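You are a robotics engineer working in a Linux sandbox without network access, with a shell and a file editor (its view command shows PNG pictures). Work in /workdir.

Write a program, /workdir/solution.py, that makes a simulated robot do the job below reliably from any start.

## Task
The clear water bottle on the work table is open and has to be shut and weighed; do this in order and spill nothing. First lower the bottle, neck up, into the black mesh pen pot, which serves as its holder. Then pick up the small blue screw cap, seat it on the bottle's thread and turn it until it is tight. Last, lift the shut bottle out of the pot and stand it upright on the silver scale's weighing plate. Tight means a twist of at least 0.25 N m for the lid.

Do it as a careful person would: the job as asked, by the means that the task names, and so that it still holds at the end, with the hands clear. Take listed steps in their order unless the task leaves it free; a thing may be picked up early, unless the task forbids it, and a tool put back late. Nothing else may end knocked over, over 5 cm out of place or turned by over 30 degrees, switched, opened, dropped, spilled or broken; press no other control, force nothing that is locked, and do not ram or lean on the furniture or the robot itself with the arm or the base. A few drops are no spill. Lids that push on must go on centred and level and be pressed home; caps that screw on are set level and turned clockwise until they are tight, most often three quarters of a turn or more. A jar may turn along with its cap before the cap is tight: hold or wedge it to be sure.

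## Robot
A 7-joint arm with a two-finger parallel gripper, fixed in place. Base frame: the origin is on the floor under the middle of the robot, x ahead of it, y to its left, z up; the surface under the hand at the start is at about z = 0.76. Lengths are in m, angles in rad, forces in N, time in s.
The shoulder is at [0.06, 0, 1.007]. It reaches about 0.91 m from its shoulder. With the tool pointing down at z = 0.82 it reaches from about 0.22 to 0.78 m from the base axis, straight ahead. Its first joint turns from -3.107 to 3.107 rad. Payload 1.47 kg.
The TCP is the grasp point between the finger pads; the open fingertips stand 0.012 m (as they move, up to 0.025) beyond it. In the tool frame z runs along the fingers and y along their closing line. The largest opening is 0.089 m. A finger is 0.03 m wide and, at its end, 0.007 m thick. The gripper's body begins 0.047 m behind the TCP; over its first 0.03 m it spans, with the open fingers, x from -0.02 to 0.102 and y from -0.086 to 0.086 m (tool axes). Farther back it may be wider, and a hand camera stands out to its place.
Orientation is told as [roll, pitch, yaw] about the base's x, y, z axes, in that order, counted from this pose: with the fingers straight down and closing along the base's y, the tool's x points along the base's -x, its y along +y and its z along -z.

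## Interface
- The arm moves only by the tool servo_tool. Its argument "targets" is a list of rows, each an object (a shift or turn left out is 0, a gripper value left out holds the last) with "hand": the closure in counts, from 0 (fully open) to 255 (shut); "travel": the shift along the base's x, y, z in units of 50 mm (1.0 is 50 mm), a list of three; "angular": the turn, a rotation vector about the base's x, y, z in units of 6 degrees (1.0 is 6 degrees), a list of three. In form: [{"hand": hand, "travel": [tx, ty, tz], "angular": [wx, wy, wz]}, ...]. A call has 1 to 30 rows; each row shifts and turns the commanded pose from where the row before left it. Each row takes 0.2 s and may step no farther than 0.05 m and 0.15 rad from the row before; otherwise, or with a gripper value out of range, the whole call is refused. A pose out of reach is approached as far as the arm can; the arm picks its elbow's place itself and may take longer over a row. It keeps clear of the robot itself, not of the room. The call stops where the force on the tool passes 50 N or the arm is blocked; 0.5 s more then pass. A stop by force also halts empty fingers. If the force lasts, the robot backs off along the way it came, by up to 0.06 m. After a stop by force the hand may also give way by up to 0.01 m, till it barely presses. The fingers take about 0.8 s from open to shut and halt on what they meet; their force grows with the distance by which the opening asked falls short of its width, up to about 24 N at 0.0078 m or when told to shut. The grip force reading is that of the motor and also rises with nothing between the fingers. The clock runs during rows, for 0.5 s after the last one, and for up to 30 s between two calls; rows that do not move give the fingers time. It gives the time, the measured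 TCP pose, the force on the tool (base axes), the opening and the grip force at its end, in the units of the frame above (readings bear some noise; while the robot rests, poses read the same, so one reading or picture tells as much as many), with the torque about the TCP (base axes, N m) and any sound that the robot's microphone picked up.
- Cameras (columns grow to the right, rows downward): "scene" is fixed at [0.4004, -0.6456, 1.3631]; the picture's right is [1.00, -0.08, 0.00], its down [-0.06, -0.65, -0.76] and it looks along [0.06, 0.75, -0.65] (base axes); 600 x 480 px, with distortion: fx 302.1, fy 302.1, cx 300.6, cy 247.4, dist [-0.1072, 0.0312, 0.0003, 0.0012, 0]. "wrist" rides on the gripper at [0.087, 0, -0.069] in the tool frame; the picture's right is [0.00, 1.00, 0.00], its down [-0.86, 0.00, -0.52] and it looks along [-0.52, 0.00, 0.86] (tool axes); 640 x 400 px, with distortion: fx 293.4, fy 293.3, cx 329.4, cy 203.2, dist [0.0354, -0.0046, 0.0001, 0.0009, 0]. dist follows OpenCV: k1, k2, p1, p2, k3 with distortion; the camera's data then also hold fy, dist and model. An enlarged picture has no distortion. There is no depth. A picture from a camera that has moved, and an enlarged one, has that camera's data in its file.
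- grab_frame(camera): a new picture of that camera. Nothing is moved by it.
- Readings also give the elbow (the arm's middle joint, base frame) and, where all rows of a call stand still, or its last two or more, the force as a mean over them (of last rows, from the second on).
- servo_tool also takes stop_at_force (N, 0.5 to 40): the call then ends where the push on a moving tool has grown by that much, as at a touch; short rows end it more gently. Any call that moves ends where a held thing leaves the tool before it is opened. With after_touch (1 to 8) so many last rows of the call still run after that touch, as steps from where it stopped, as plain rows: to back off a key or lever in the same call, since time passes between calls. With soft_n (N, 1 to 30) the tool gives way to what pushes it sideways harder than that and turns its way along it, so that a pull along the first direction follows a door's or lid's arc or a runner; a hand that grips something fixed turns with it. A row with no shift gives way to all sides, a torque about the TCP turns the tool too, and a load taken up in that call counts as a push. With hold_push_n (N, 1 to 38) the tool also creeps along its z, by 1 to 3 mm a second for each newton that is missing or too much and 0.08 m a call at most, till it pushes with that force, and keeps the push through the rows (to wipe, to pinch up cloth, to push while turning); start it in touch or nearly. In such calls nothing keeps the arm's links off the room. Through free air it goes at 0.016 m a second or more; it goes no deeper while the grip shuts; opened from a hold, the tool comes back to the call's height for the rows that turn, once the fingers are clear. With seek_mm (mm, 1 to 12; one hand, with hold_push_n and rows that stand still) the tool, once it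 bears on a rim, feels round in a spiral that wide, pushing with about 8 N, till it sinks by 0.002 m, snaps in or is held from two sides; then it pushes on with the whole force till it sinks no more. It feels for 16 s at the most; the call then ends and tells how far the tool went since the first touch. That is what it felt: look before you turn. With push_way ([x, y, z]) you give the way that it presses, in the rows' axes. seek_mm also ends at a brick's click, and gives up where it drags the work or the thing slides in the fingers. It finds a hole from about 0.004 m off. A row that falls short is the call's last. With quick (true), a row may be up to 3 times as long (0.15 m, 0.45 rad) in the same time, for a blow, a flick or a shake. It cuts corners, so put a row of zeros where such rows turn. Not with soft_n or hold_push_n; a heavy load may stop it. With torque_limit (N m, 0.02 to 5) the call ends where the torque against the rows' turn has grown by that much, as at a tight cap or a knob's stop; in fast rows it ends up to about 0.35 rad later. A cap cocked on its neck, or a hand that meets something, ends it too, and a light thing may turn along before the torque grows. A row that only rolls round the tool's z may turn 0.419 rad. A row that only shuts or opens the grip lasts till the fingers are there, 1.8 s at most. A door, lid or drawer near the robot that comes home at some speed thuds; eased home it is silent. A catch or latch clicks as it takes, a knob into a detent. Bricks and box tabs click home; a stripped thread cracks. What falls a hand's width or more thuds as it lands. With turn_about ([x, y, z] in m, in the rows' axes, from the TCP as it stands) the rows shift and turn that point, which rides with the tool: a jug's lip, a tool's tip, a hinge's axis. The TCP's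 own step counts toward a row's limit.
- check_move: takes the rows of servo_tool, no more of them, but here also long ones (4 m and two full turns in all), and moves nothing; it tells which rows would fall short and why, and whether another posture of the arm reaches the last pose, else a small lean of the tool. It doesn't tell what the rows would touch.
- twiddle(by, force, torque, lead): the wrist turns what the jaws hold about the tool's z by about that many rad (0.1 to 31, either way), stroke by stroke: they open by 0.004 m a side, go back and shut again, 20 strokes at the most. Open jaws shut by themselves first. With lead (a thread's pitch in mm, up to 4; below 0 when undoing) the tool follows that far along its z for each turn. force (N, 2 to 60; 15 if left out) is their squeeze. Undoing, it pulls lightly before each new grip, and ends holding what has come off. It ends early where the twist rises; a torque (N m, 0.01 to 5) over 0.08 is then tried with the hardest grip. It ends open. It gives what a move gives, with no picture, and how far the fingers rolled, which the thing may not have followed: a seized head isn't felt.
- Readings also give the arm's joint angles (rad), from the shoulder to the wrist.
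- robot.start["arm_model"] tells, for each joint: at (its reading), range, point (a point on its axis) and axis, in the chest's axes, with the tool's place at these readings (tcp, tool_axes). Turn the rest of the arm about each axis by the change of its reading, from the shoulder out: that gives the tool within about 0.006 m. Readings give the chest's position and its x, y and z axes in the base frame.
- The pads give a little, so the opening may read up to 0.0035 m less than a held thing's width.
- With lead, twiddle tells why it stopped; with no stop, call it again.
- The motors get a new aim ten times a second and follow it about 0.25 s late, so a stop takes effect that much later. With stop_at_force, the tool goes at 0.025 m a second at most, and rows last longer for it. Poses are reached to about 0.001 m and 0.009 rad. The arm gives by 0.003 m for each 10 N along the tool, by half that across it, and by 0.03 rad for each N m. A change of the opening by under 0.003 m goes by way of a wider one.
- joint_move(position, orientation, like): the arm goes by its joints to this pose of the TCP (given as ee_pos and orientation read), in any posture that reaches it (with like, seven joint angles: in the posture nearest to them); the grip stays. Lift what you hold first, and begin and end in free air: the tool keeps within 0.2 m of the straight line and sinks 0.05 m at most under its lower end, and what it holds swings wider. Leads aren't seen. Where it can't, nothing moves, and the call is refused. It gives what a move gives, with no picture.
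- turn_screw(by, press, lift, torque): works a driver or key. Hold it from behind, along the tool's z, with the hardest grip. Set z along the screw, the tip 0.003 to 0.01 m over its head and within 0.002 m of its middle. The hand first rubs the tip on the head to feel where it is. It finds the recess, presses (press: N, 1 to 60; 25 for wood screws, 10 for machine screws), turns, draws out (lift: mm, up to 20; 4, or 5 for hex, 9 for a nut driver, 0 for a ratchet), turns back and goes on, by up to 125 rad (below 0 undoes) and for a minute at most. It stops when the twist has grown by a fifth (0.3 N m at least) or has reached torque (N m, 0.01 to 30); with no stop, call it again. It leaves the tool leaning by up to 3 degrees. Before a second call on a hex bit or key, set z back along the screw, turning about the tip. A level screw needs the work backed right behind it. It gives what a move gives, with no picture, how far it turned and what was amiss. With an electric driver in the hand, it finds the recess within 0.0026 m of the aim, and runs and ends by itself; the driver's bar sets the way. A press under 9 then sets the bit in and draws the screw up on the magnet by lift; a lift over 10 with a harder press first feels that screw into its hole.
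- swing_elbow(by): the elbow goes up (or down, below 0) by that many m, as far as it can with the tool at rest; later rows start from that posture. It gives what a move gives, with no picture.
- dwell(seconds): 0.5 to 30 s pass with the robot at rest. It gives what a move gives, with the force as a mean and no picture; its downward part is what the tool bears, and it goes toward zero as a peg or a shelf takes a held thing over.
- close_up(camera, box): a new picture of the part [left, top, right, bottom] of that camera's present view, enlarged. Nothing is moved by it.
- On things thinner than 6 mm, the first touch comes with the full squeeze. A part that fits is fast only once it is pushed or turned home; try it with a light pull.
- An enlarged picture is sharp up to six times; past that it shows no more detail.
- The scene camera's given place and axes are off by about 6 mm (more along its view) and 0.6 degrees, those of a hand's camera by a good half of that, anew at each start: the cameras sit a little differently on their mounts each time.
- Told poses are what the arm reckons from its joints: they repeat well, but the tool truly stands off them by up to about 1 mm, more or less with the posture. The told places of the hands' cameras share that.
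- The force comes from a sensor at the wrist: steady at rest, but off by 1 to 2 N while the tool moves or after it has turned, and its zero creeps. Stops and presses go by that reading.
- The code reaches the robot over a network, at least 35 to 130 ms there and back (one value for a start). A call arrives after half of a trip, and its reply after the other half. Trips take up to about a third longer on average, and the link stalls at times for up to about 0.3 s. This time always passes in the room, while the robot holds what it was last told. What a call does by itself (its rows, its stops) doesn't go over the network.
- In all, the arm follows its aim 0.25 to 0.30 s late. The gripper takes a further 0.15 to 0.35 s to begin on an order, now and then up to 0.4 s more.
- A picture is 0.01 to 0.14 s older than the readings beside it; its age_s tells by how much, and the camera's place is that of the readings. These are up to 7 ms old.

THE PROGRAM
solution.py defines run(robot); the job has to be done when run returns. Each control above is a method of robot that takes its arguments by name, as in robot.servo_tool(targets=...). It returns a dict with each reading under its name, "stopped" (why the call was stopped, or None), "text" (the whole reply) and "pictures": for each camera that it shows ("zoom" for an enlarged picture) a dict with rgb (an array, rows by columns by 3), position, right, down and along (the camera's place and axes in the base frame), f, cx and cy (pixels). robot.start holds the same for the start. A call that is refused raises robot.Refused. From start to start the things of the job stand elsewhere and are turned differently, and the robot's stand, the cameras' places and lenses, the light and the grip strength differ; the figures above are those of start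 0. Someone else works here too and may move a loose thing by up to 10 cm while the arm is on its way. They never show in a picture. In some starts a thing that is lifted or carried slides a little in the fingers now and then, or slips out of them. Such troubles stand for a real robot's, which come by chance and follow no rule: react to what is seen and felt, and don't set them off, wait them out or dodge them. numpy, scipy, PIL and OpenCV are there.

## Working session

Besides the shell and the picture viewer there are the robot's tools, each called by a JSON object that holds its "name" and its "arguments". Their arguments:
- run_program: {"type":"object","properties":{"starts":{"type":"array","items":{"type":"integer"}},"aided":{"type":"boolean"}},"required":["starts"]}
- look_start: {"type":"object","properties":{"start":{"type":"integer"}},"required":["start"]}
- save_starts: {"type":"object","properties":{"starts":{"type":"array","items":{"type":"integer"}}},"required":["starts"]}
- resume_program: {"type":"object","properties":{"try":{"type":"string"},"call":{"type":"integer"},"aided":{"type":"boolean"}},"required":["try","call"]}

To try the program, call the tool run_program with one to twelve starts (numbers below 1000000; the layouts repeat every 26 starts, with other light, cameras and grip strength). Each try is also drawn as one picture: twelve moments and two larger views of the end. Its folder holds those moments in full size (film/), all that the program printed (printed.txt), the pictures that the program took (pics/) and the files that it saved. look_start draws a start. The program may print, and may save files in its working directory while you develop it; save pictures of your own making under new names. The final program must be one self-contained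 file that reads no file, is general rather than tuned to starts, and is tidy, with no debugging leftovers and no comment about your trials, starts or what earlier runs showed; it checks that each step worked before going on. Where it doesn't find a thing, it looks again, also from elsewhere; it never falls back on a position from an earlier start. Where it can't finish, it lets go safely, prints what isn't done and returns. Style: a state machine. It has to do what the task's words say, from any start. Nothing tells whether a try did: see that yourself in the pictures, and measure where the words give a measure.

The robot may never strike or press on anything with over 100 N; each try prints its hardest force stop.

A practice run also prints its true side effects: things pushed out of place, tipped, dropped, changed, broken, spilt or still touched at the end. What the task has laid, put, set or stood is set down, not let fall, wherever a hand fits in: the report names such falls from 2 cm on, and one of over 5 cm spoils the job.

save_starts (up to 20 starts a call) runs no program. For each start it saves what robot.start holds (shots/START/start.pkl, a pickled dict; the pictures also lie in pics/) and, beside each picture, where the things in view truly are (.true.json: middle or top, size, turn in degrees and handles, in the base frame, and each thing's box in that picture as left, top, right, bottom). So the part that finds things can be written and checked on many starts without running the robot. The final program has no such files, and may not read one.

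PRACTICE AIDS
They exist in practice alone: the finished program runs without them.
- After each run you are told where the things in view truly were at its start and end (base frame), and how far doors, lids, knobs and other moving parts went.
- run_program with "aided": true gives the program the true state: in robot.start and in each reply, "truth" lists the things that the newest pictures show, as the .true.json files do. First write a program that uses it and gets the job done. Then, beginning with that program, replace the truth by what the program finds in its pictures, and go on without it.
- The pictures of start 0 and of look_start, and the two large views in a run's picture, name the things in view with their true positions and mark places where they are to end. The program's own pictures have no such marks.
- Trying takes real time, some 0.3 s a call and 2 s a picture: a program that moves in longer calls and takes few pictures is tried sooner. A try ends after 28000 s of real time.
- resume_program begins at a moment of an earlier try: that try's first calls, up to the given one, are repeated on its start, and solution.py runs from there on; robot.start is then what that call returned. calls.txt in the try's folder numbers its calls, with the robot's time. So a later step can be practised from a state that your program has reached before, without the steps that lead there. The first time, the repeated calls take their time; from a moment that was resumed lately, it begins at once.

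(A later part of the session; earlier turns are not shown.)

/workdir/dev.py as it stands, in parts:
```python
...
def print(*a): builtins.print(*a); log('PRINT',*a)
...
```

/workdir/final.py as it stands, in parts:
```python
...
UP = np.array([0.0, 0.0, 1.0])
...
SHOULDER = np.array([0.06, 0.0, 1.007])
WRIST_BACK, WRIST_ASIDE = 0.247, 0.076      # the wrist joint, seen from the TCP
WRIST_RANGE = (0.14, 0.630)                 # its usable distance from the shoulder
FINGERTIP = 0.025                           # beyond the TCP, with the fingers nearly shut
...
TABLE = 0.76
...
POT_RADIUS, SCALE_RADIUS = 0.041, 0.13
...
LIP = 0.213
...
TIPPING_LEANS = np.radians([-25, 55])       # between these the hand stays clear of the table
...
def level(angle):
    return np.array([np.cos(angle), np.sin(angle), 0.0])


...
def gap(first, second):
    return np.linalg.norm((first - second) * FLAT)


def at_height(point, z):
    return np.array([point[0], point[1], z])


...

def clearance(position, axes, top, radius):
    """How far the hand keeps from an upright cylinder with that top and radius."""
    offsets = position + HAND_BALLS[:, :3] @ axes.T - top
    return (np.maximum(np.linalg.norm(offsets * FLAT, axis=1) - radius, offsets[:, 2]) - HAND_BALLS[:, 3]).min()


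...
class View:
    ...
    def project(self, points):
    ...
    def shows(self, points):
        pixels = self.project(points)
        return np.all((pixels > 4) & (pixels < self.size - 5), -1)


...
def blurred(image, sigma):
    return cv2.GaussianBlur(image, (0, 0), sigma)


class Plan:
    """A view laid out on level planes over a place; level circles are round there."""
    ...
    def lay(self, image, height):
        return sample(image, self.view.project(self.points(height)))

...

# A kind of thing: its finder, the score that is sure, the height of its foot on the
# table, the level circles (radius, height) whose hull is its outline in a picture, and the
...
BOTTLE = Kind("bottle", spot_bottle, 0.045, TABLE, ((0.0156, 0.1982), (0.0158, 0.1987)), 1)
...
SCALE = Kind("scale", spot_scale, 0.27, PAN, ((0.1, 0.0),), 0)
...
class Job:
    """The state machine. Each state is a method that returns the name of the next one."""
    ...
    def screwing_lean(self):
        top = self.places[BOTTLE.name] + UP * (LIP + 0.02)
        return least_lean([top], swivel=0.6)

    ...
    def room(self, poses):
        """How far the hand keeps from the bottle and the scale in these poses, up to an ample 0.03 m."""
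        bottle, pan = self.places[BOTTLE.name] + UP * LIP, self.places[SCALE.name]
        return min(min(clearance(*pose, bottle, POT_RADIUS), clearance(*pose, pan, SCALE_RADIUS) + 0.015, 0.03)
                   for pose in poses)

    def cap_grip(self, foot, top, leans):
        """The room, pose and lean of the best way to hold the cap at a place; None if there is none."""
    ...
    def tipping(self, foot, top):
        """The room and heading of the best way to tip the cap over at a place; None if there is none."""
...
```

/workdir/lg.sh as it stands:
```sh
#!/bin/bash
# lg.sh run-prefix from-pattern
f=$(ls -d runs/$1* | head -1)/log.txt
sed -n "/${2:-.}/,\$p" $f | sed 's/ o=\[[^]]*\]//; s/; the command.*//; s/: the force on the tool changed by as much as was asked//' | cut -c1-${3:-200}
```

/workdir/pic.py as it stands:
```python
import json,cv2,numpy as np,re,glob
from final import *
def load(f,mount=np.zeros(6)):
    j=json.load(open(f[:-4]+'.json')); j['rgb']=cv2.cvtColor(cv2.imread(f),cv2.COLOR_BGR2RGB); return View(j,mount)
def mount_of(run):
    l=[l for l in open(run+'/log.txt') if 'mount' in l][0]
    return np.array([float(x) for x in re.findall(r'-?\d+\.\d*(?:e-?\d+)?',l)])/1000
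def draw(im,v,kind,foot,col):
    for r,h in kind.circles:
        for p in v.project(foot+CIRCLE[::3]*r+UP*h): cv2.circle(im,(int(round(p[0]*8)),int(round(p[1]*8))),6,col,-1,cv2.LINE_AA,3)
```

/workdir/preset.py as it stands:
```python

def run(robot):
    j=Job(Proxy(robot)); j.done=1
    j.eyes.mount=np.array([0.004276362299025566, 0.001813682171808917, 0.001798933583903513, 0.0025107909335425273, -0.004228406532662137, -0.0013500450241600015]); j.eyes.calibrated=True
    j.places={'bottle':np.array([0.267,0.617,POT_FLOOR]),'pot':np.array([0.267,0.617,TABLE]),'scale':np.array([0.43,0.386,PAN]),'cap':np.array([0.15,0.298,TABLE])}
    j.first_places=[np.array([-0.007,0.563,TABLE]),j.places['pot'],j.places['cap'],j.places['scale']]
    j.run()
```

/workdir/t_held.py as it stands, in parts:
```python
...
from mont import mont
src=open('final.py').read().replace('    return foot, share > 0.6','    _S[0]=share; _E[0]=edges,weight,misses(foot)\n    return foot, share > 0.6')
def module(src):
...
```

```bash
cd /workdir && ./lg.sh 055_start3014 'STATE take_bottle' 175 | grep -v 'spot\|trace' | sed 's/ E=\[[^]]*\] Q=\[[^]]*\]//' | head -62; grep -A3 -B1 'left the tool' runs/055_start3025/log.txt | sed 's/ o=\[[^]]*\]//; s/ E=\[[^]]*\] Q=\[[^]]*\]//' | cut -c1-200
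```

```text
STATE take_bottle
  20 servo n2  t=27 p=[-0.0081  0.5587  1.0881] F=[-0.7 -0.3  0. ] T=[ 0.01 -0.13 -0.03] w=0.0888 g=0.0
  23 servo n2  t=29 p=[-0.0068  0.5487  1.0344] F=[-1.   0.1  0.3] T=[-0.04 -0.18 -0.04] w=0.0888 g=0.1
  26 servo n2  t=30 p=[-0.0062  0.548   1.0087] F=[-0.8  0.   0. ] T=[-0.03 -0.14 -0.03] w=0.0541 g=0.0
  27 servo n4 {'stop_at_force': 4.0} t=32 p=[-0.0063  0.5482  0.9738] F=[0. 0. 0.] T=[0. 0. 0.] w=0.0541 g=0.0 E=[0.062 0.095 1.289] Q=[ 1.36  0.15  0.35  1.89 -0.07  0.93  0.
  28 dwell n0  t=34 p=[-0.0063  0.5482  0.9742] F=[ 0.  -0.1  0. ] T=[0.02 0.02 0.  ] w=0.0541 g=0.1
  29 servo n1  t=35 p=[-0.0062  0.5482  0.9742] F=[ 0.1 -0.1  0. ] T=[ 0.03  0.01 -0.02] w=0.0255 g=26.9
      TRUE bottle [-0.006, 0.55, 0.867] y2.0 t0
  30 servo n3  t=36 p=[-0.0056  0.5484  0.9888] F=[ 0.2 -0.1 -4.2] T=[0.   0.02 0.  ] w=0.0255 g=27.3
      TRUE bottle [-0.006, 0.55, 0.881] y2.0 t0
  31 dwell n0  t=37 p=[-0.0056  0.5484  0.9883] F=[ 0.2 -0.1 -4.1] T=[ 0.    0.02 -0.01] w=0.0255 g=26.9
  32 servo n10  t=39 p=[-0.0056  0.5487  1.0613] F=[0. 0. 1.] T=[-0.01  0.01  0.  ] w=0.0 g=21.9 stopped in
      TRUE bottle [-0.006, 0.551, 0.866] y1.0 t0
PRINT take_bottle: stopped in row 8: the held thing left the tool
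STATE recover
  33 servo n1  t=41 p=[-0.0056  0.5484  1.0599] F=[0.2 0.  0. ] T=[0.   0.03 0.  ] w=0.0536 g=0.1
  34 servo n4  t=42 p=[-0.0055  0.5486  1.0996] F=[ 0.2  0.  -0.1] T=[-0.01  0.03  0.  ] w=0.0536 g=0.0
  35 servo n2  t=44 p=[-0.0056  0.5485  1.0996] F=[-0.1  0.  -0.1] T=[-0.01 -0.02 -0.01] w=0.0883 g=0.0
STATE survey
  36 joint n0  t=47 p=[0.1972 0.3553 1.2791] F=[0.  0.1 0.1] T=[-0.02 -0.02 -0.01] w=0.0883 g=0.0
  38 servo n5  t=51 p=[0.0686 0.3803 1.28  ] F=[0.2 0.3 0.1] T=[-0.05  0.02  0.03] w=0.0888 g=0.0
STATE take_bottle
  40 servo n9  t=55 p=[-0.0084  0.5541  1.0884] F=[-0.2 -0.1  0. ] T=[ 0.02 -0.02  0.  ] w=0.0883 g=0.0
  43 servo n2  t=56 p=[-0.0052  0.5503  1.0344] F=[ 0.2  0.  -0.1] T=[ 0.    0.02 -0.01] w=0.0883 g=0.1
  46 servo n2  t=57 p=[-0.0054  0.5501  1.0089] F=[0.2 0.1 0.1] T=[-0.02  0.04  0.  ] w=0.0536 g=0.2
  47 servo n4 {'stop_at_force': 4.0} t=59 p=[-0.0054  0.5501  0.9738] F=[-0.1  0.   0.1] T=[ 0.   -0.01  0.  ] w=0.0536 g=0.1 E=[0.065 0.104 1.286] Q=[ 1.33  0.19  0.38  1.84 
  48 dwell n0  t=60 p=[-0.0055  0.5502  0.9743] F=[0.  0.  0.2] T=[ 0.    0.   -0.01] w=0.0536 g=0.2
  49 servo n1  t=62 p=[-0.0055  0.5502  0.9743] F=[-0.3  0.   0.3] T=[ 0.   -0.05 -0.01] w=0.0255 g=27.0
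  50 servo n3  t=63 p=[-0.0055  0.5501  0.9889] F=[ 0.1  0.1 -4.1] T=[-0.02  0.01 -0.01] w=0.0255 g=26.7
      TRUE bottle [-0.006, 0.551, 0.881] y1.0 t0
  51 dwell n0  t=64 p=[-0.0054  0.5501  0.9889] F=[-0.1  0.1 -4.2] T=[-0.02 -0.01 -0.01] w=0.0255 g=27.0
  52 servo n10  t=66 p=[-0.0058  0.5504  1.0534] F=[-0.1 -0.5  0.9] T=[ 0.03 -0.02 -0.02] w=0.0 g=21.7 stop
      TRUE bottle [-0.006, 0.551, 0.866] y-1.0 t0
PRINT take_bottle: stopped in row 8: the held thing left the tool
STATE recover
  53 servo n1  t=68 p=[-0.0061  0.5506  1.0532] F=[-0.1  0.1  0. ] T=[-0.02 -0.01  0.  ] w=0.0545 g=0.1
  54 servo n4  t=69 p=[-0.0059  0.5507  1.093 ] F=[ 0.   0.  -0.2] T=[ 0.02 -0.01  0.  ] w=0.0545 g=0.1
  55 servo n2  t=71 p=[-0.006   0.5507  1.093 ] F=[0.  0.1 0. ] T=[ 0.    0.   -0.01] w=0.0883 g=0.0
STATE survey
  56 joint n0  t=72 p=[0.1983 0.354  1.2805] F=[-0.1  0.   0.3] T=[-0.02 -0.02 -0.02] w=0.0883 g=0.1
  58 servo n5  t=76 p=[0.0676 0.3807 1.2797] F=[-0.4  0.  -0.3] T=[ 0.04 -0.07 -0.04] w=0.0883 g=0.0
STATE take_bottle
  60 servo n9  t=80 p=[-0.0083  0.5544  1.0887] F=[0.1 0.  0.3] T=[-0.01  0.02 -0.01] w=0.0883 g=0.1
  63 servo n2  t=81 p=[-0.0054  0.5508  1.0351] F=[-0.3  0.1  0.1] T=[-0.02 -0.05 -0.01] w=0.0883 g=0.2
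  66 servo n2  t=82 p=[-0.0059  0.5499  1.0089] F=[-0.1  0.   0.2] T=[ 0.   -0.01  0.  ] w=0.0545 g=0.1
  67 servo n4 {'stop_at_force': 4.0} t=84 p=[-0.0059  0.5501  0.9739] F=[0.2 0.  0. ] T=[0.01 0.03 0.  ] w=0.0545 g=0.1 E=[0.064 0.104 1.286] Q=[ 1.34  0.19  0.38  1.84 -0.09 
  68 dwell n0  t=86 p=[-0.0059  0.5502  0.9744] F=[ 0.  -0.1 -0.1] T=[ 0.01  0.   -0.01] w=0.0545 g=0.0
  69 servo n1  t=87 p=[-0.0059  0.5501  0.9744] F=[-0.1  0.1  0.1] T=[-0.02 -0.03 -0.02] w=0.0255 g=27.3
      TRUE bottle [-0.006, 0.551, 0.866] y-2.0 t0
  70 servo n3  t=88 p=[-0.0056  0.5504  0.9887] F=[ 0.1 -0.2 -4.9] T=[ 0.04  0.02 -0.02] w=0.0255 g=26.7
      TRUE bottle [-0.006, 0.551, 0.881] y-2.0 t0
  71 dwell n0  t=89 p=[-0.0056  0.5504  0.9886] F=[-0.3  0.  -4.1] T=[ 0.   -0.04 -0.01] w=0.0255 g=27.7
  72 servo n10  t=92 p=[-0.006   0.5504  1.0977] F=[ 0.   0.  -4.2] T=[-0.01  0.   -0.01] w=0.0255 g=27.2
      TRUE bottle [-0.006, 0.552, 0.99] y-2.0 t0
STATE into_pot
  73 servo n5  t=94 p=[0.0717 0.6311 1.0972] F=[-0.1  0.  -4.4] T=[ 0.   -0.03 -0.01] w=0.0253 g=26.9
      TRUE bottle [0.071, 0.633, 0.988] y-13.0 t0
      TRUE bottle [0.071, 0.632, 0.988] y-13.0 t0
  76 servo n9  t=96 p=[0.1924 0.5929 1.0972] F=[ 0.   0.  -4.2] T=[-0.04 -0.02 -0.01] w=0.0253 g=27.2
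      TRUE bottle [0.192, 0.595, 0.988] y-25.0 t1
  77 servo n13 {'stop_at_force': 3.0} t=102 p=[0.192  0.594  0.9794] F=[ 0.4 -0.1 -1.9] T=[0.03 0.   0.02] w=0.0253 g=26.7 E=[0.108 0.144 1.263] Q=[ 1.17  0.36  0.22  1.58 -0.
      TRUE bottle [0.192, 0.595, 0.871] y-25.0 t0
  52 dwell n0  t=64 p=[0.0361 0.6087 0.9889] F=[ 0.   0.  -4.4] T=[-0.01  0.    0.  ] w=0.0255 g=28.2
  53 servo n10  t=66 p=[0.0365 0.6083 1.0526] F=[-0.2 -0.1  0.6] T=[ 0.02 -0.03 -0.01] w=0.0 g=22.7 stopped in row 8: the held thing left the tool; the commanded pose is now the measured one
      TRUE bottle [0.036, 0.611, 0.866] y87.0 t0
PRINT take_bottle: stopped in row 8: the held thing left the tool; the commanded pose is now the measured one
STATE recover
  54 servo n1  t=68 p=[0.0365 0.6082 1.0512] F=[ 0.3  0.2 -0.1] T=[-0.02  0.04  0.01] w=0.0536 g=0.1
  55 servo n4  t=70 p=[0.0362 0.6077 1.0914] F=[ 0.4 -0.3 -0.2] T=[0.06 0.06 0.01] w=0.0536 g=0.1
```

```bash
cd /workdir && python - <<'E'
s=open('final.py').read()
old='''WRIST_BACK, WRIST_ASIDE = 0.247, 0.076      # the wrist joint, seen from the TCP
'''
new='''MAST = np.array([-0.11, 0.16, 0.0])         # the post on the robot's stand, behind it to the left
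UPPER_ARM, FOREARM, ELBOW_TO_MAST = 0.298, 0.351, 0.10
WRIST_BACK, WRIST_ASIDE = 0.247, 0.076      # the wrist joint, seen from the TCP
'''
assert s.count(old)==1; s=s.replace(old,new)
old='''def clearance(position, axes, top, radius):'''
new='''def elbow_room(position, axes):
    """How far the elbow keeps from the mast when it swings into one plane with the leaning fingers."""
    z = axes[:, 2]
    wrist = position - WRIST_BACK * z - SHOULDER
    reach = np.linalg.norm(wrist)
    way, along = wrist / reach, min((UPPER_ARM ** 2 - FOREARM ** 2 + reach ** 2) / (2 * reach), UPPER_ARM)
    out = (z @ way) * way - z
    elbow = SHOULDER + along * way + np.sqrt(abs(UPPER_ARM ** 2 - along ** 2)) * out / np.linalg.norm(out)
    return max(elbow[0] - MAST[0], MAST[1] - elbow[1]) - ELBOW_TO_MAST


def clearance(position, axes, top, radius):'''
assert s.count(old)==1; s=s.replace(old,new)
old='''        """How far the hand keeps from the bottle and the scale in these poses, up to an ample 0.03 m."""
        bottle, pan = self.places[BOTTLE.name] + UP * LIP, self.places[SCALE.name]
        return min(min(clearance(*pose, bottle, POT_RADIUS), clearance(*pose, pan, SCALE_RADIUS) + 0.015, 0.03)
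                   for pose in poses)
'''
new='''        """How far the arm keeps from the bottle, the scale and the mast in these poses, up to an ample 0.03 m."""
        bottle, pan = self.places[BOTTLE.name] + UP * LIP, self.places[SCALE.name]
        return min(min(clearance(*pose, bottle, POT_RADIUS), clearance(*pose, pan, SCALE_RADIUS) + 0.015,
                       elbow_room(*pose), 0.03) for pose in poses)
'''
assert s.count(old)==1; s=s.replace(old,new)
open('final.py','w').write(s)
E
cat t_cramped.py; cat layouts.py | head -30; cat mkpreset.py
```

```text
from pic import *
import final,types
v=load('runs/049_start3004/pics/276_wrist.png')
cap=spot_cap(Plan(v,np.array([0.25,0.55,TABLE]),0.2))[0][1]; print('cap',cap, 'pot',spot_pot(Plan(v,np.array([0.25,0.55,TABLE]),0.2))[0][1])
z=load('runs/049_start3004/pics/093_zoom.png'); print(trace_cap(z,cap,0.0007))
cap=at_height(trace_cap(z,cap,0.0007)[0],TABLE)
j=Job.__new__(Job); j.places={'bottle':np.array([0.267,0.616,POT_FLOOR]),'scale':np.array([0.43,0.386,PAN])}
print('gap',gap(cap,j.places['bottle']))
for lean in np.radians([30,40,45,50,55,60]):
    x = -FINGER_HALF_WIDTH * np.sin(lean); h = 0.002 + (x + FINGER_HALF_WIDTH) * np.sin(lean); row=[]
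    for sw in np.radians(np.arange(-60,61,15)):
        p,a=placing(np.array([x,0,FINGERTIP]),cap+h*UP,tool_axes(azimuth(cap)+sw,lean))
        low=(p+HAND_BALLS[:,:3]@a.T)[:,2]-HAND_BALLS[:,3]-TABLE
        row.append(f"{1000*j.room([(p,a)]):4.0f}{'' if all(in_reach(p+UP*r,a) for r in (0,.06,.12,.25)) else '!'}")
    print(round(np.degrees(lean)),*row,'lowest',np.round(1000*low))
print(j.cap_grip(cap,UP,np.radians(np.arange(0,46,5))))
import glob,json,numpy as np
seen=set()
for f in sorted(glob.glob('shots/*/'),key=lambda s:int(s.split('/')[1])):
    n=int(f.split('/')[1])
    T={}
    for j in glob.glob(f+'**/*.true.json',recursive=True):
        d=json.load(open(j)); d=d if isinstance(d,list) else d.get('things',d)
        for t in d: T[t['name']]=t.get('centre',t.get('top'))
    if n%26 in seen or 'lid' not in T or 'pen pot' not in T: continue
    seen.add(n%26); c,p=np.array(T['lid']),np.array(T['pen pot'])
    print(n%26,c[:2],p[:2],round(np.linalg.norm((c-p)[:2]),3))
# mkpreset.py run bottle_xy pot_xy scale_xy cap_xy : preset that goes on from "bottle in pot, cap loose"
import sys
from pic import *
run=sys.argv[1]; b,p,s,c=[np.array(eval(a)) for a in sys.argv[2:6]]
zs=sorted(glob.glob(f'runs/{run}/pics/*zoom.png'))[1:5]; si=[]
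for f in zs:
    v=load(f); w=load(sorted(g for g in glob.glob(f'runs/{run}/pics/*wrist.png') if g<f)[-1])
    g=spot_bottle(Plan(w,np.array([*b,TABLE]),0.1))[0][1]
    foot,ok=trace(v,BOTTLE,g,0.004); print(f,ok,foot)
    if ok: si.append((v,middle_of(BOTTLE,foot)))
e=Eyes(None); e.calibrate(si); print(e.mount*1000)
open('preset.py','w').write(f'''
def run(robot):
    j=Job(Proxy(robot)); j.done=1
    j.eyes.mount=np.array({e.mount.tolist()}); j.eyes.calibrated=True
    j.places={{'bottle':np.array([{p[0]},{p[1]},POT_FLOOR]),'pot':np.array([{p[0]},{p[1]},TABLE]),'scale':np.array([{s[0]},{s[1]},PAN]),'cap':np.array([{c[0]},{c[1]},TABLE])}}
    j.first_places=[np.array([{b[0]},{b[1]},TABLE]),j.places['pot'],j.places['cap'],j.places['scale']]
    j.run()
''')
```

```bash
cd /workdir && cat > t_mast.py <<'E'
import glob,re,numpy as np,importlib,sys
from itertools import combinations
from multiprocessing import Pool
import final as N, final_v8 as O
L={}
for R in sorted(glob.glob('runs/0[2-5]*')):
    try: txt=open(R+'/log.txt').read()
    except Exception: continue
    if 'STATE calibrate' not in txt: continue
    s=int(R.split('start')[1])%26; T={}
    for n,p in re.findall(r'(bottle|en pot|lid|le pan) (\[[^]]*\]) y',txt): T.setdefault(n,np.array(eval(p)))
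    if len(T)==4: L.setdefault(s,T)
def job(M,T):
    j=M.Job.__new__(M.Job); f=lambda n,z: M.at_height(T[n],z)
    j.places={'bottle':f('en pot',M.POT_FLOOR),'scale':f('le pan',M.PAN)}
    j.first_places=[f('bottle',.76),f('en pot',.76),f('lid',.76),f('le pan',M.PAN)]
    return j
def free(M,j,lean,cache):
    if lean not in cache:
        n=0
        for a,b in combinations(j.first_places,2):
            for sh in (0.2,0.35,0.5,0.65,0.8):
                p=M.at_height(a+sh*(b-a),.76); t=j.tipping(p,M.UP); g=t and j.cap_grip(p,M.level(t[1]),[lean])
                n+=bool(g and M.gap(p,j.places['scale'])>M.SCALE_RADIUS+0.05)
        cache[lean]=n
    return cache[lean]
def plan(M,j,foot,top,cache):
    if top[2]<1:
        if j.tipping(foot,top): return 'direct'
    elif j.cap_grip(foot,top,j.screwing_lean()+np.radians([0,6,12])): return 'direct'
    g=j.cap_grip(foot,top,np.linspace(0,M.TIPPING_LEANS[1],12))
    if not g: return 'none'
    return 'move' if free(M,j,g[2],cache) else 'noplace'
def one(s):
    T=L[s]; out=f'L{s:2d}'; rng=np.random.default_rng(s); pot=T['en pot']; cases=[]
    while len(cases)<40:
        w=(T['lid']-pot)*N.FLAT; p=N.at_height(pot+w/np.linalg.norm(w)*0.15+rng.normal(0,0.07,3),.76)
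        if N.gap(p,pot)>0.058 and N.gap(p,N.SHOULDER)>0.26 and N.gap(p,T['le pan'])>0.15:
            cases.append((p,[N.UP,-N.UP,N.level(rng.uniform(0,6.3))][len(cases)%3]))
    gs=[]
    for M in (O,N):
        j=job(M,T); c={}; r=[plan(M,j,p,t,c) for p,t in cases]
        g=j.cap_grip(j.first_places[2],M.UP,j.screwing_lean()+np.radians([0,6,12])); gs.append(g)
        out+=' | '+' '.join(f'{k} {r.count(k):2d}' for k in('direct','move','none','noplace'))+f' free0 {free(M,j,0.0,c):2d} free55 {free(M,j,M.TIPPING_LEANS[1],c):2d}'
    return out+' same first grip '+str(np.allclose(gs[0][1][1],gs[1][1][1]))
if __name__=='__main__':
    print(N.elbow_room(np.array([0.1573,0.5629,0.8281]),N.Rotation.from_euler('xyz',[-0.004,0.958,-2.288]).as_matrix()@N.TOOL_AT_ZERO))
    with Pool(4) as P: print('\n'.join(P.map(one,sorted(L))))
E
time python t_mast.py
```

```text
-0.10269814755061227
L 0 | direct 29 move 11 none  0 noplace  0 free0 15 free55 14 | direct 29 move 11 none  0 noplace  0 free0 15 free55 14 same first grip True
L 1 | direct 28 move 12 none  0 noplace  0 free0 16 free55 12 | direct 27 move 13 none  0 noplace  0 free0 16 free55 12 same first grip True
L 2 | direct 25 move 14 none  1 noplace  0 free0 13 free55 12 | direct 24 move 15 none  1 noplace  0 free0 12 free55 11 same first grip True
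L 3 | direct 29 move 11 none  0 noplace  0 free0 12 free55 10 | direct 29 move 11 none  0 noplace  0 free0 12 free55 10 same first grip True
L 4 | direct 28 move 12 none  0 noplace  0 free0 15 free55 15 | direct 28 move 12 none  0 noplace  0 free0 15 free55 15 same first grip True
L 5 | direct 26 move 14 none  0 noplace  0 free0 12 free55 12 | direct 20 move 19 none  1 noplace  0 free0 12 free55 12 same first grip True
L 6 | direct 27 move 12 none  1 noplace  0 free0 13 free55 10 | direct 23 move 16 none  1 noplace  0 free0 12 free55  9 same first grip True
L 7 | direct 30 move  8 none  2 noplace  0 free0 14 free55 13 | direct 24 move 14 none  2 noplace  0 free0 10 free55  9 same first grip True
L 8 | direct 25 move 14 none  1 noplace  0 free0 10 free55  9 | direct 25 move 14 none  1 noplace  0 free0 10 free55  9 same first grip True
L 9 | direct 22 move 18 none  0 noplace  0 free0  8 free55  5 | direct 16 move 21 none  3 noplace  0 free0  7 free55  4 same first grip True
L10 | direct 24 move 16 none  0 noplace  0 free0 12 free55 12 | direct 24 move 16 none  0 noplace  0 free0 12 free55 12 same first grip True
L11 | direct 25 move 15 none  0 noplace  0 free0  3 free55  3 | direct 20 move 20 none  0 noplace  0 free0  2 free55  2 same first grip True
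L12 | direct 23 move 16 none  1 noplace  0 free0 14 free55 12 | direct 23 move 16 none  1 noplace  0 free0 14 free55 12 same first grip True
L13 | direct 25 move  0 none  0 noplace 15 free0  0 free55  0 | direct 22 move  0 none  0 noplace 18 free0  0 free55  0 same first grip True
L14 | direct 28 move 11 none  1 noplace  0 free0 15 free55 11 | direct 23 move 16 none  1 noplace  0 free0 15 free55 11 same first grip True
L15 | direct 21 move  0 none  0 noplace 19 free0  0 free55  0 | direct 19 move  0 none  1 noplace 20 free0  0 free55  0 same first grip True
L16 | direct 28 move 11 none  1 noplace  0 free0 13 free55 11 | direct 24 move 15 none  1 noplace  0 free0 11 free55  9 same first grip True
L17 | direct 24 move 16 none  0 noplace  0 free0  8 free55  8 | direct 24 move 16 none  0 noplace  0 free0  8 free55  8 same first grip True
L18 | direct 25 move 15 none  0 noplace  0 free0  4 free55  4 | direct 25 move 15 none  0 noplace  0 free0  4 free55  4 same first grip True
L19 | direct 28 move 11 none  1 noplace  0 free0 10 free55  9 | direct 26 move 13 none  1 noplace  0 free0 10 free55  9 same first grip True
L20 | direct 27 move 12 none  1 noplace  0 free0 15 free55 15 | direct 21 move 17 none  2 noplace  0 free0 15 free55 15 same first grip True
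L21 | direct 26 move 14 none  0 noplace  0 free0  8 free55  6 | direct 23 move 17 none  0 noplace  0 free0  8 free55  6 same first grip True
L22 | direct 22 move 18 none  0 noplace  0 free0 12 free55 10 | direct 22 move 18 none  0 noplace  0 free0 12 free55 10 same first grip True
L23 | direct 23 move 16 none  1 noplace  0 free0  4 free55  3 | direct 23 move 16 none  1 noplace  0 free0  4 free55  3 same first grip True
L24 | direct 28 move 12 none  0 noplace  0 free0 12 free55  8 | direct 24 move 14 none  2 noplace  0 free0 12 free55  8 same first grip True
L25 | direct 28 move 11 none  1 noplace  0 free0  9 free55  9 | direct 24 move 15 none  1 noplace  0 free0  9 free55  9 same first grip True
real	0m41.602s
user	1m19.709s
sys	0m0.078s
```

```bash
cd /workdir && python - <<'E'
from t_mast import *
for s in sorted(L):
    T=L[s]; print(s,*[f"{k[-3:]} {T[k][:2]}" for k in ('bottle','en pot','lid','le pan')], f"cap-pot {N.gap(T['lid'],T['en pot']):.3f} cap-pan {N.gap(T['lid'],T['le pan']):.3f} bot-pot {N.gap(T['bottle'],T['en pot']):.3f} z{T['lid'][2]}")
for s in (13,15,11):
    j=job(N,L[s])
    for a,b in combinations(range(4),2):
        row=[]
        for sh in (0,0.1,0.2,0.35,0.5,0.65,0.8,0.9,1):
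            p=N.at_height(j.first_places[a]+sh*(j.first_places[b]-j.first_places[a]),.76); t=j.tipping(p,N.UP)
            row.append(('T' if t else '-')+('G' if t and j.cap_grip(p,N.level(t[1]),[0.0]) else '-')+('S' if N.gap(p,j.places['scale'])>0.18 else '-'))
        print(s,a,b,*row)
E
```

```text
0 tle [0.528 0.033] pot [ 0.628 -0.111] lid [ 0.255 -0.1  ] pan [ 0.343 -0.38 ] cap-pot 0.373 cap-pan 0.294 bot-pot 0.175 z0.766
1 tle [0.355 0.449] pot [0.61  0.304] lid [0.323 0.182] pan [0.583 0.046] cap-pot 0.312 cap-pan 0.293 bot-pot 0.293 z0.766
2 tle [0.06  0.589] pot [0.283 0.556] lid [0.1  0.29] pan [0.38  0.378] cap-pot 0.323 cap-pan 0.294 bot-pot 0.225 z0.766
3 tle [0.584 0.061] pot [ 0.607 -0.176] lid [ 0.38 -0.1 ] pan [ 0.468 -0.38 ] cap-pot 0.239 cap-pan 0.294 bot-pot 0.238 z0.766
4 tle [ 0.6   -0.003] pot [ 0.732 -0.139] lid [ 0.38 -0.21] pan [ 0.468 -0.49 ] cap-pot 0.359 cap-pan 0.294 bot-pot 0.190 z0.766
5 tle [0.025 0.626] pot [0.094 0.74 ] lid [0.174 0.43 ] pan [0.454 0.518] cap-pot 0.320 cap-pan 0.294 bot-pot 0.133 z0.766
6 tle [0.171 0.519] pot [-0.001  0.528] lid [0.1   0.325] pan [0.38  0.413] cap-pot 0.227 cap-pan 0.294 bot-pot 0.172 z0.766
7 tle [0.078 0.548] pot [0.084 0.667] lid [0.15  0.352] pan [0.43 0.44] cap-pot 0.322 cap-pan 0.294 bot-pot 0.119 z0.766
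8 tle [0.564 0.067] pot [ 0.552 -0.117] lid [ 0.301 -0.1  ] pan [ 0.389 -0.38 ] cap-pot 0.252 cap-pan 0.294 bot-pot 0.184 z0.766
9 tle [0.035 0.609] pot [0.132 0.582] lid [0.1   0.296] pan [0.38  0.384] cap-pot 0.288 cap-pan 0.294 bot-pot 0.101 z0.766
10 tle [0.546 0.063] pot [ 0.56  -0.213] lid [ 0.38  -0.185] pan [ 0.468 -0.465] cap-pot 0.182 cap-pan 0.294 bot-pot 0.276 z0.766
11 tle [0.034 0.519] pot [0.156 0.546] lid [0.1   0.386] pan [0.38  0.474] cap-pot 0.170 cap-pan 0.294 bot-pot 0.125 z0.766
12 tle [ 0.472 -0.037] pot [ 0.505 -0.288] lid [ 0.239 -0.1  ] pan [ 0.327 -0.38 ] cap-pot 0.326 cap-pan 0.294 bot-pot 0.253 z0.766
13 tle [0.178 0.815] pot [0.265 0.599] lid [0.265 0.48 ] pan [0.545 0.568] cap-pot 0.119 cap-pan 0.294 bot-pot 0.233 z0.766
14 tle [-0.007  0.563] pot [0.267 0.619] lid [0.15  0.298] pan [0.43  0.386] cap-pot 0.342 cap-pan 0.294 bot-pot 0.280 z0.766
15 tle [0.103 0.734] pot [0.208 0.523] lid [0.215 0.43 ] pan [0.495 0.518] cap-pot 0.093 cap-pan 0.294 bot-pot 0.236 z0.766
16 tle [-0.009  0.643] pot [0.258 0.581] lid [0.1   0.339] pan [0.38  0.427] cap-pot 0.289 cap-pan 0.294 bot-pot 0.274 z0.766
17 tle [ 0.566 -0.078] pot [ 0.522 -0.196] lid [ 0.256 -0.1  ] pan [ 0.344 -0.38 ] cap-pot 0.283 cap-pan 0.294 bot-pot 0.126 z0.766
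18 tle [ 0.633 -0.044] pot [ 0.49  -0.163] lid [ 0.322 -0.1  ] pan [ 0.41 -0.38] cap-pot 0.179 cap-pan 0.294 bot-pot 0.186 z0.766
19 tle [0.378 0.458] pot [0.536 0.399] lid [0.351 0.209] pan [0.611 0.074] cap-pot 0.265 cap-pan 0.293 bot-pot 0.169 z0.766
20 tle [0.047 0.555] pot [0.205 0.744] lid [0.257 0.43 ] pan [0.537 0.518] cap-pot 0.318 cap-pan 0.294 bot-pot 0.246 z0.766
21 tle [0.018 0.618] pot [0.159 0.603] lid [0.1   0.341] pan [0.38  0.429] cap-pot 0.269 cap-pan 0.294 bot-pot 0.142 z0.766
22 tle [0.589 0.051] pot [ 0.641 -0.119] lid [ 0.316 -0.1  ] pan [ 0.404 -0.38 ] cap-pot 0.326 cap-pan 0.294 bot-pot 0.178 z0.766
23 tle [ 0.58  -0.017] pot [ 0.576 -0.122] lid [ 0.38 -0.16] pan [ 0.468 -0.44 ] cap-pot 0.200 cap-pan 0.294 bot-pot 0.105 z0.766
24 tle [-0.006  0.55 ] pot [0.192 0.595] lid [0.1   0.324] pan [0.38  0.412] cap-pot 0.286 cap-pan 0.294 bot-pot 0.203 z0.766
25 tle [0.083 0.649] pot [0.266 0.663] lid [0.171 0.43 ] pan [0.451 0.518] cap-pot 0.252 cap-pan 0.294 bot-pot 0.184 z0.766
13 0 1 --S --S --S --S --S --S --S --S --S
13 0 2 --S --S --S --S --S --S --S --S --S
13 0 3 --S --S --S --S --S --- --- --- ---
13 1 2 --S --S --S --S --S --S --S --S --S
13 1 3 --S --S --S --S --- --- --- --- ---
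13 2 3 --S --S --S --S --- --- --- --- ---
15 0 1 --S --S --S --S --S --S --S --S --S
15 0 2 --S --S --S --S --S --S --S --S --S
15 0 3 --S --S --S --S --S --- --- --- ---
15 1 2 --S --S --S --S --S --S --S --S --S
15 1 3 --S --S --S --S --- --- --- --- ---
15 2 3 --S --S --S --S --- --- --- --- ---
11 0 1 --S --S --S --S --S --S --S --S --S
11 0 2 --S --S --S --S --S TGS TGS TGS TGS
11 0 3 --S --S --S --S --- --- --- --- ---
11 1 2 --S --S --S --S --S --S --S TGS TGS
11 1 3 --S --S --S --- --- --- --- --- ---
11 2 3 TGS TGS --S --S --- --- --- --- ---
```

```bash
cd /workdir && cat pic.py; python - <<'E'
s=open('final.py').read()
old='''# A kind of thing: its finder,'''
new='''def spot_bare_table(view, known):
    """Places in the midst of an even patch that looks like the table round a known place on it."""
    plan = Plan(view, known, 0.45)
    points = plan.points(0)
    shown = view.shows(points)
    around = shown & (np.linalg.norm(points - known, axis=2) < 0.07)
    if not around.any():
        return []
    laid = np.dstack([plan.lay(image, 0) for image in (view.light, 4 * view.blue, 4 * view.green)])
    alike = np.abs(blurred(laid, 3) - np.median(laid[around], axis=0)).max(2) < 0.3
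    even = np.abs(blurred(laid[..., 0], 1.5) - blurred(laid[..., 0], 5)) < 0.04
    margin = cv2.distanceTransform(np.pad(shown & alike & even, 1).astype(np.uint8), cv2.DIST_L2, 5)[1:-1, 1:-1]
    return list(points[::15, ::15][margin[::15, ::15] * plan.STEP > 0.07])


# A kind of thing: its finder,'''
assert s.count(old)==1; s=s.replace(old,new)
open('final.py','w').write(s)
E
cat > t_bare.py <<'E'
from pic import *
import sys,t_mast,final
from PIL import Image, ImageDraw
L=t_mast.L
runs=sys.argv[1:]
ims=[]
for r in runs:
    s=int(r.split('start')[1])%26; f=sorted(glob.glob(f'runs/{r}/pics/*wrist.png'))[2]
    v=load(f); known=at_height(L[s]['lid'],TABLE); P=final.spot_bare_table(v,known)
    im=Image.open(f).convert('RGB'); D=ImageDraw.Draw(im)
    for p in P:
        x,y=v.project(p); D.ellipse([x-2,y-2,x+2,y+2],fill=(255,0,0))
    D.text((4,4),f'{r} L{s} n={len(P)}',fill=(255,255,0)); ims.append(im.resize((480,300)))
M=Image.new('RGB',(480*4,300*((len(ims)+3)//4)))
for k,c in enumerate(ims): M.paste(c,(480*(k%4),300*(k//4)))
M.save('v/bare.png')
E
ls -d runs/0[3-5]* | python -c "
import sys
R=[l.strip()[5:] for l in sys.stdin]
print([r for r in R if int(r.split('start')[1])%26 in (13,15)])"
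python t_bare.py 049_start3003 049_start3005 043_start1015 047_start2011 053_start4009 053_start4006 053_start4013 053_start4004 053_start4005 052_start3020 049_start3008 053_start4027
```

```text
import json,cv2,numpy as np,re,glob
from final import *
def load(f,mount=np.zeros(6)):
    j=json.load(open(f[:-4]+'.json')); j['rgb']=cv2.cvtColor(cv2.imread(f),cv2.COLOR_BGR2RGB); return View(j,mount)
def mount_of(run):
    l=[l for l in open(run+'/log.txt') if 'mount' in l][0]
    return np.array([float(x) for x in re.findall(r'-?\d+\.\d*(?:e-?\d+)?',l)])/1000
def draw(im,v,kind,foot,col):
    for r,h in kind.circles:
        for p in v.project(foot+CIRCLE[::3]*r+UP*h): cv2.circle(im,(int(round(p[0]*8)),int(round(p[1]*8))),6,col,-1,cv2.LINE_AA,3)
['030_start93', '038_start117', '038_start119', '039_start13', '040_start1001', '040_start1003', '049_start3003', '049_start3005']
```

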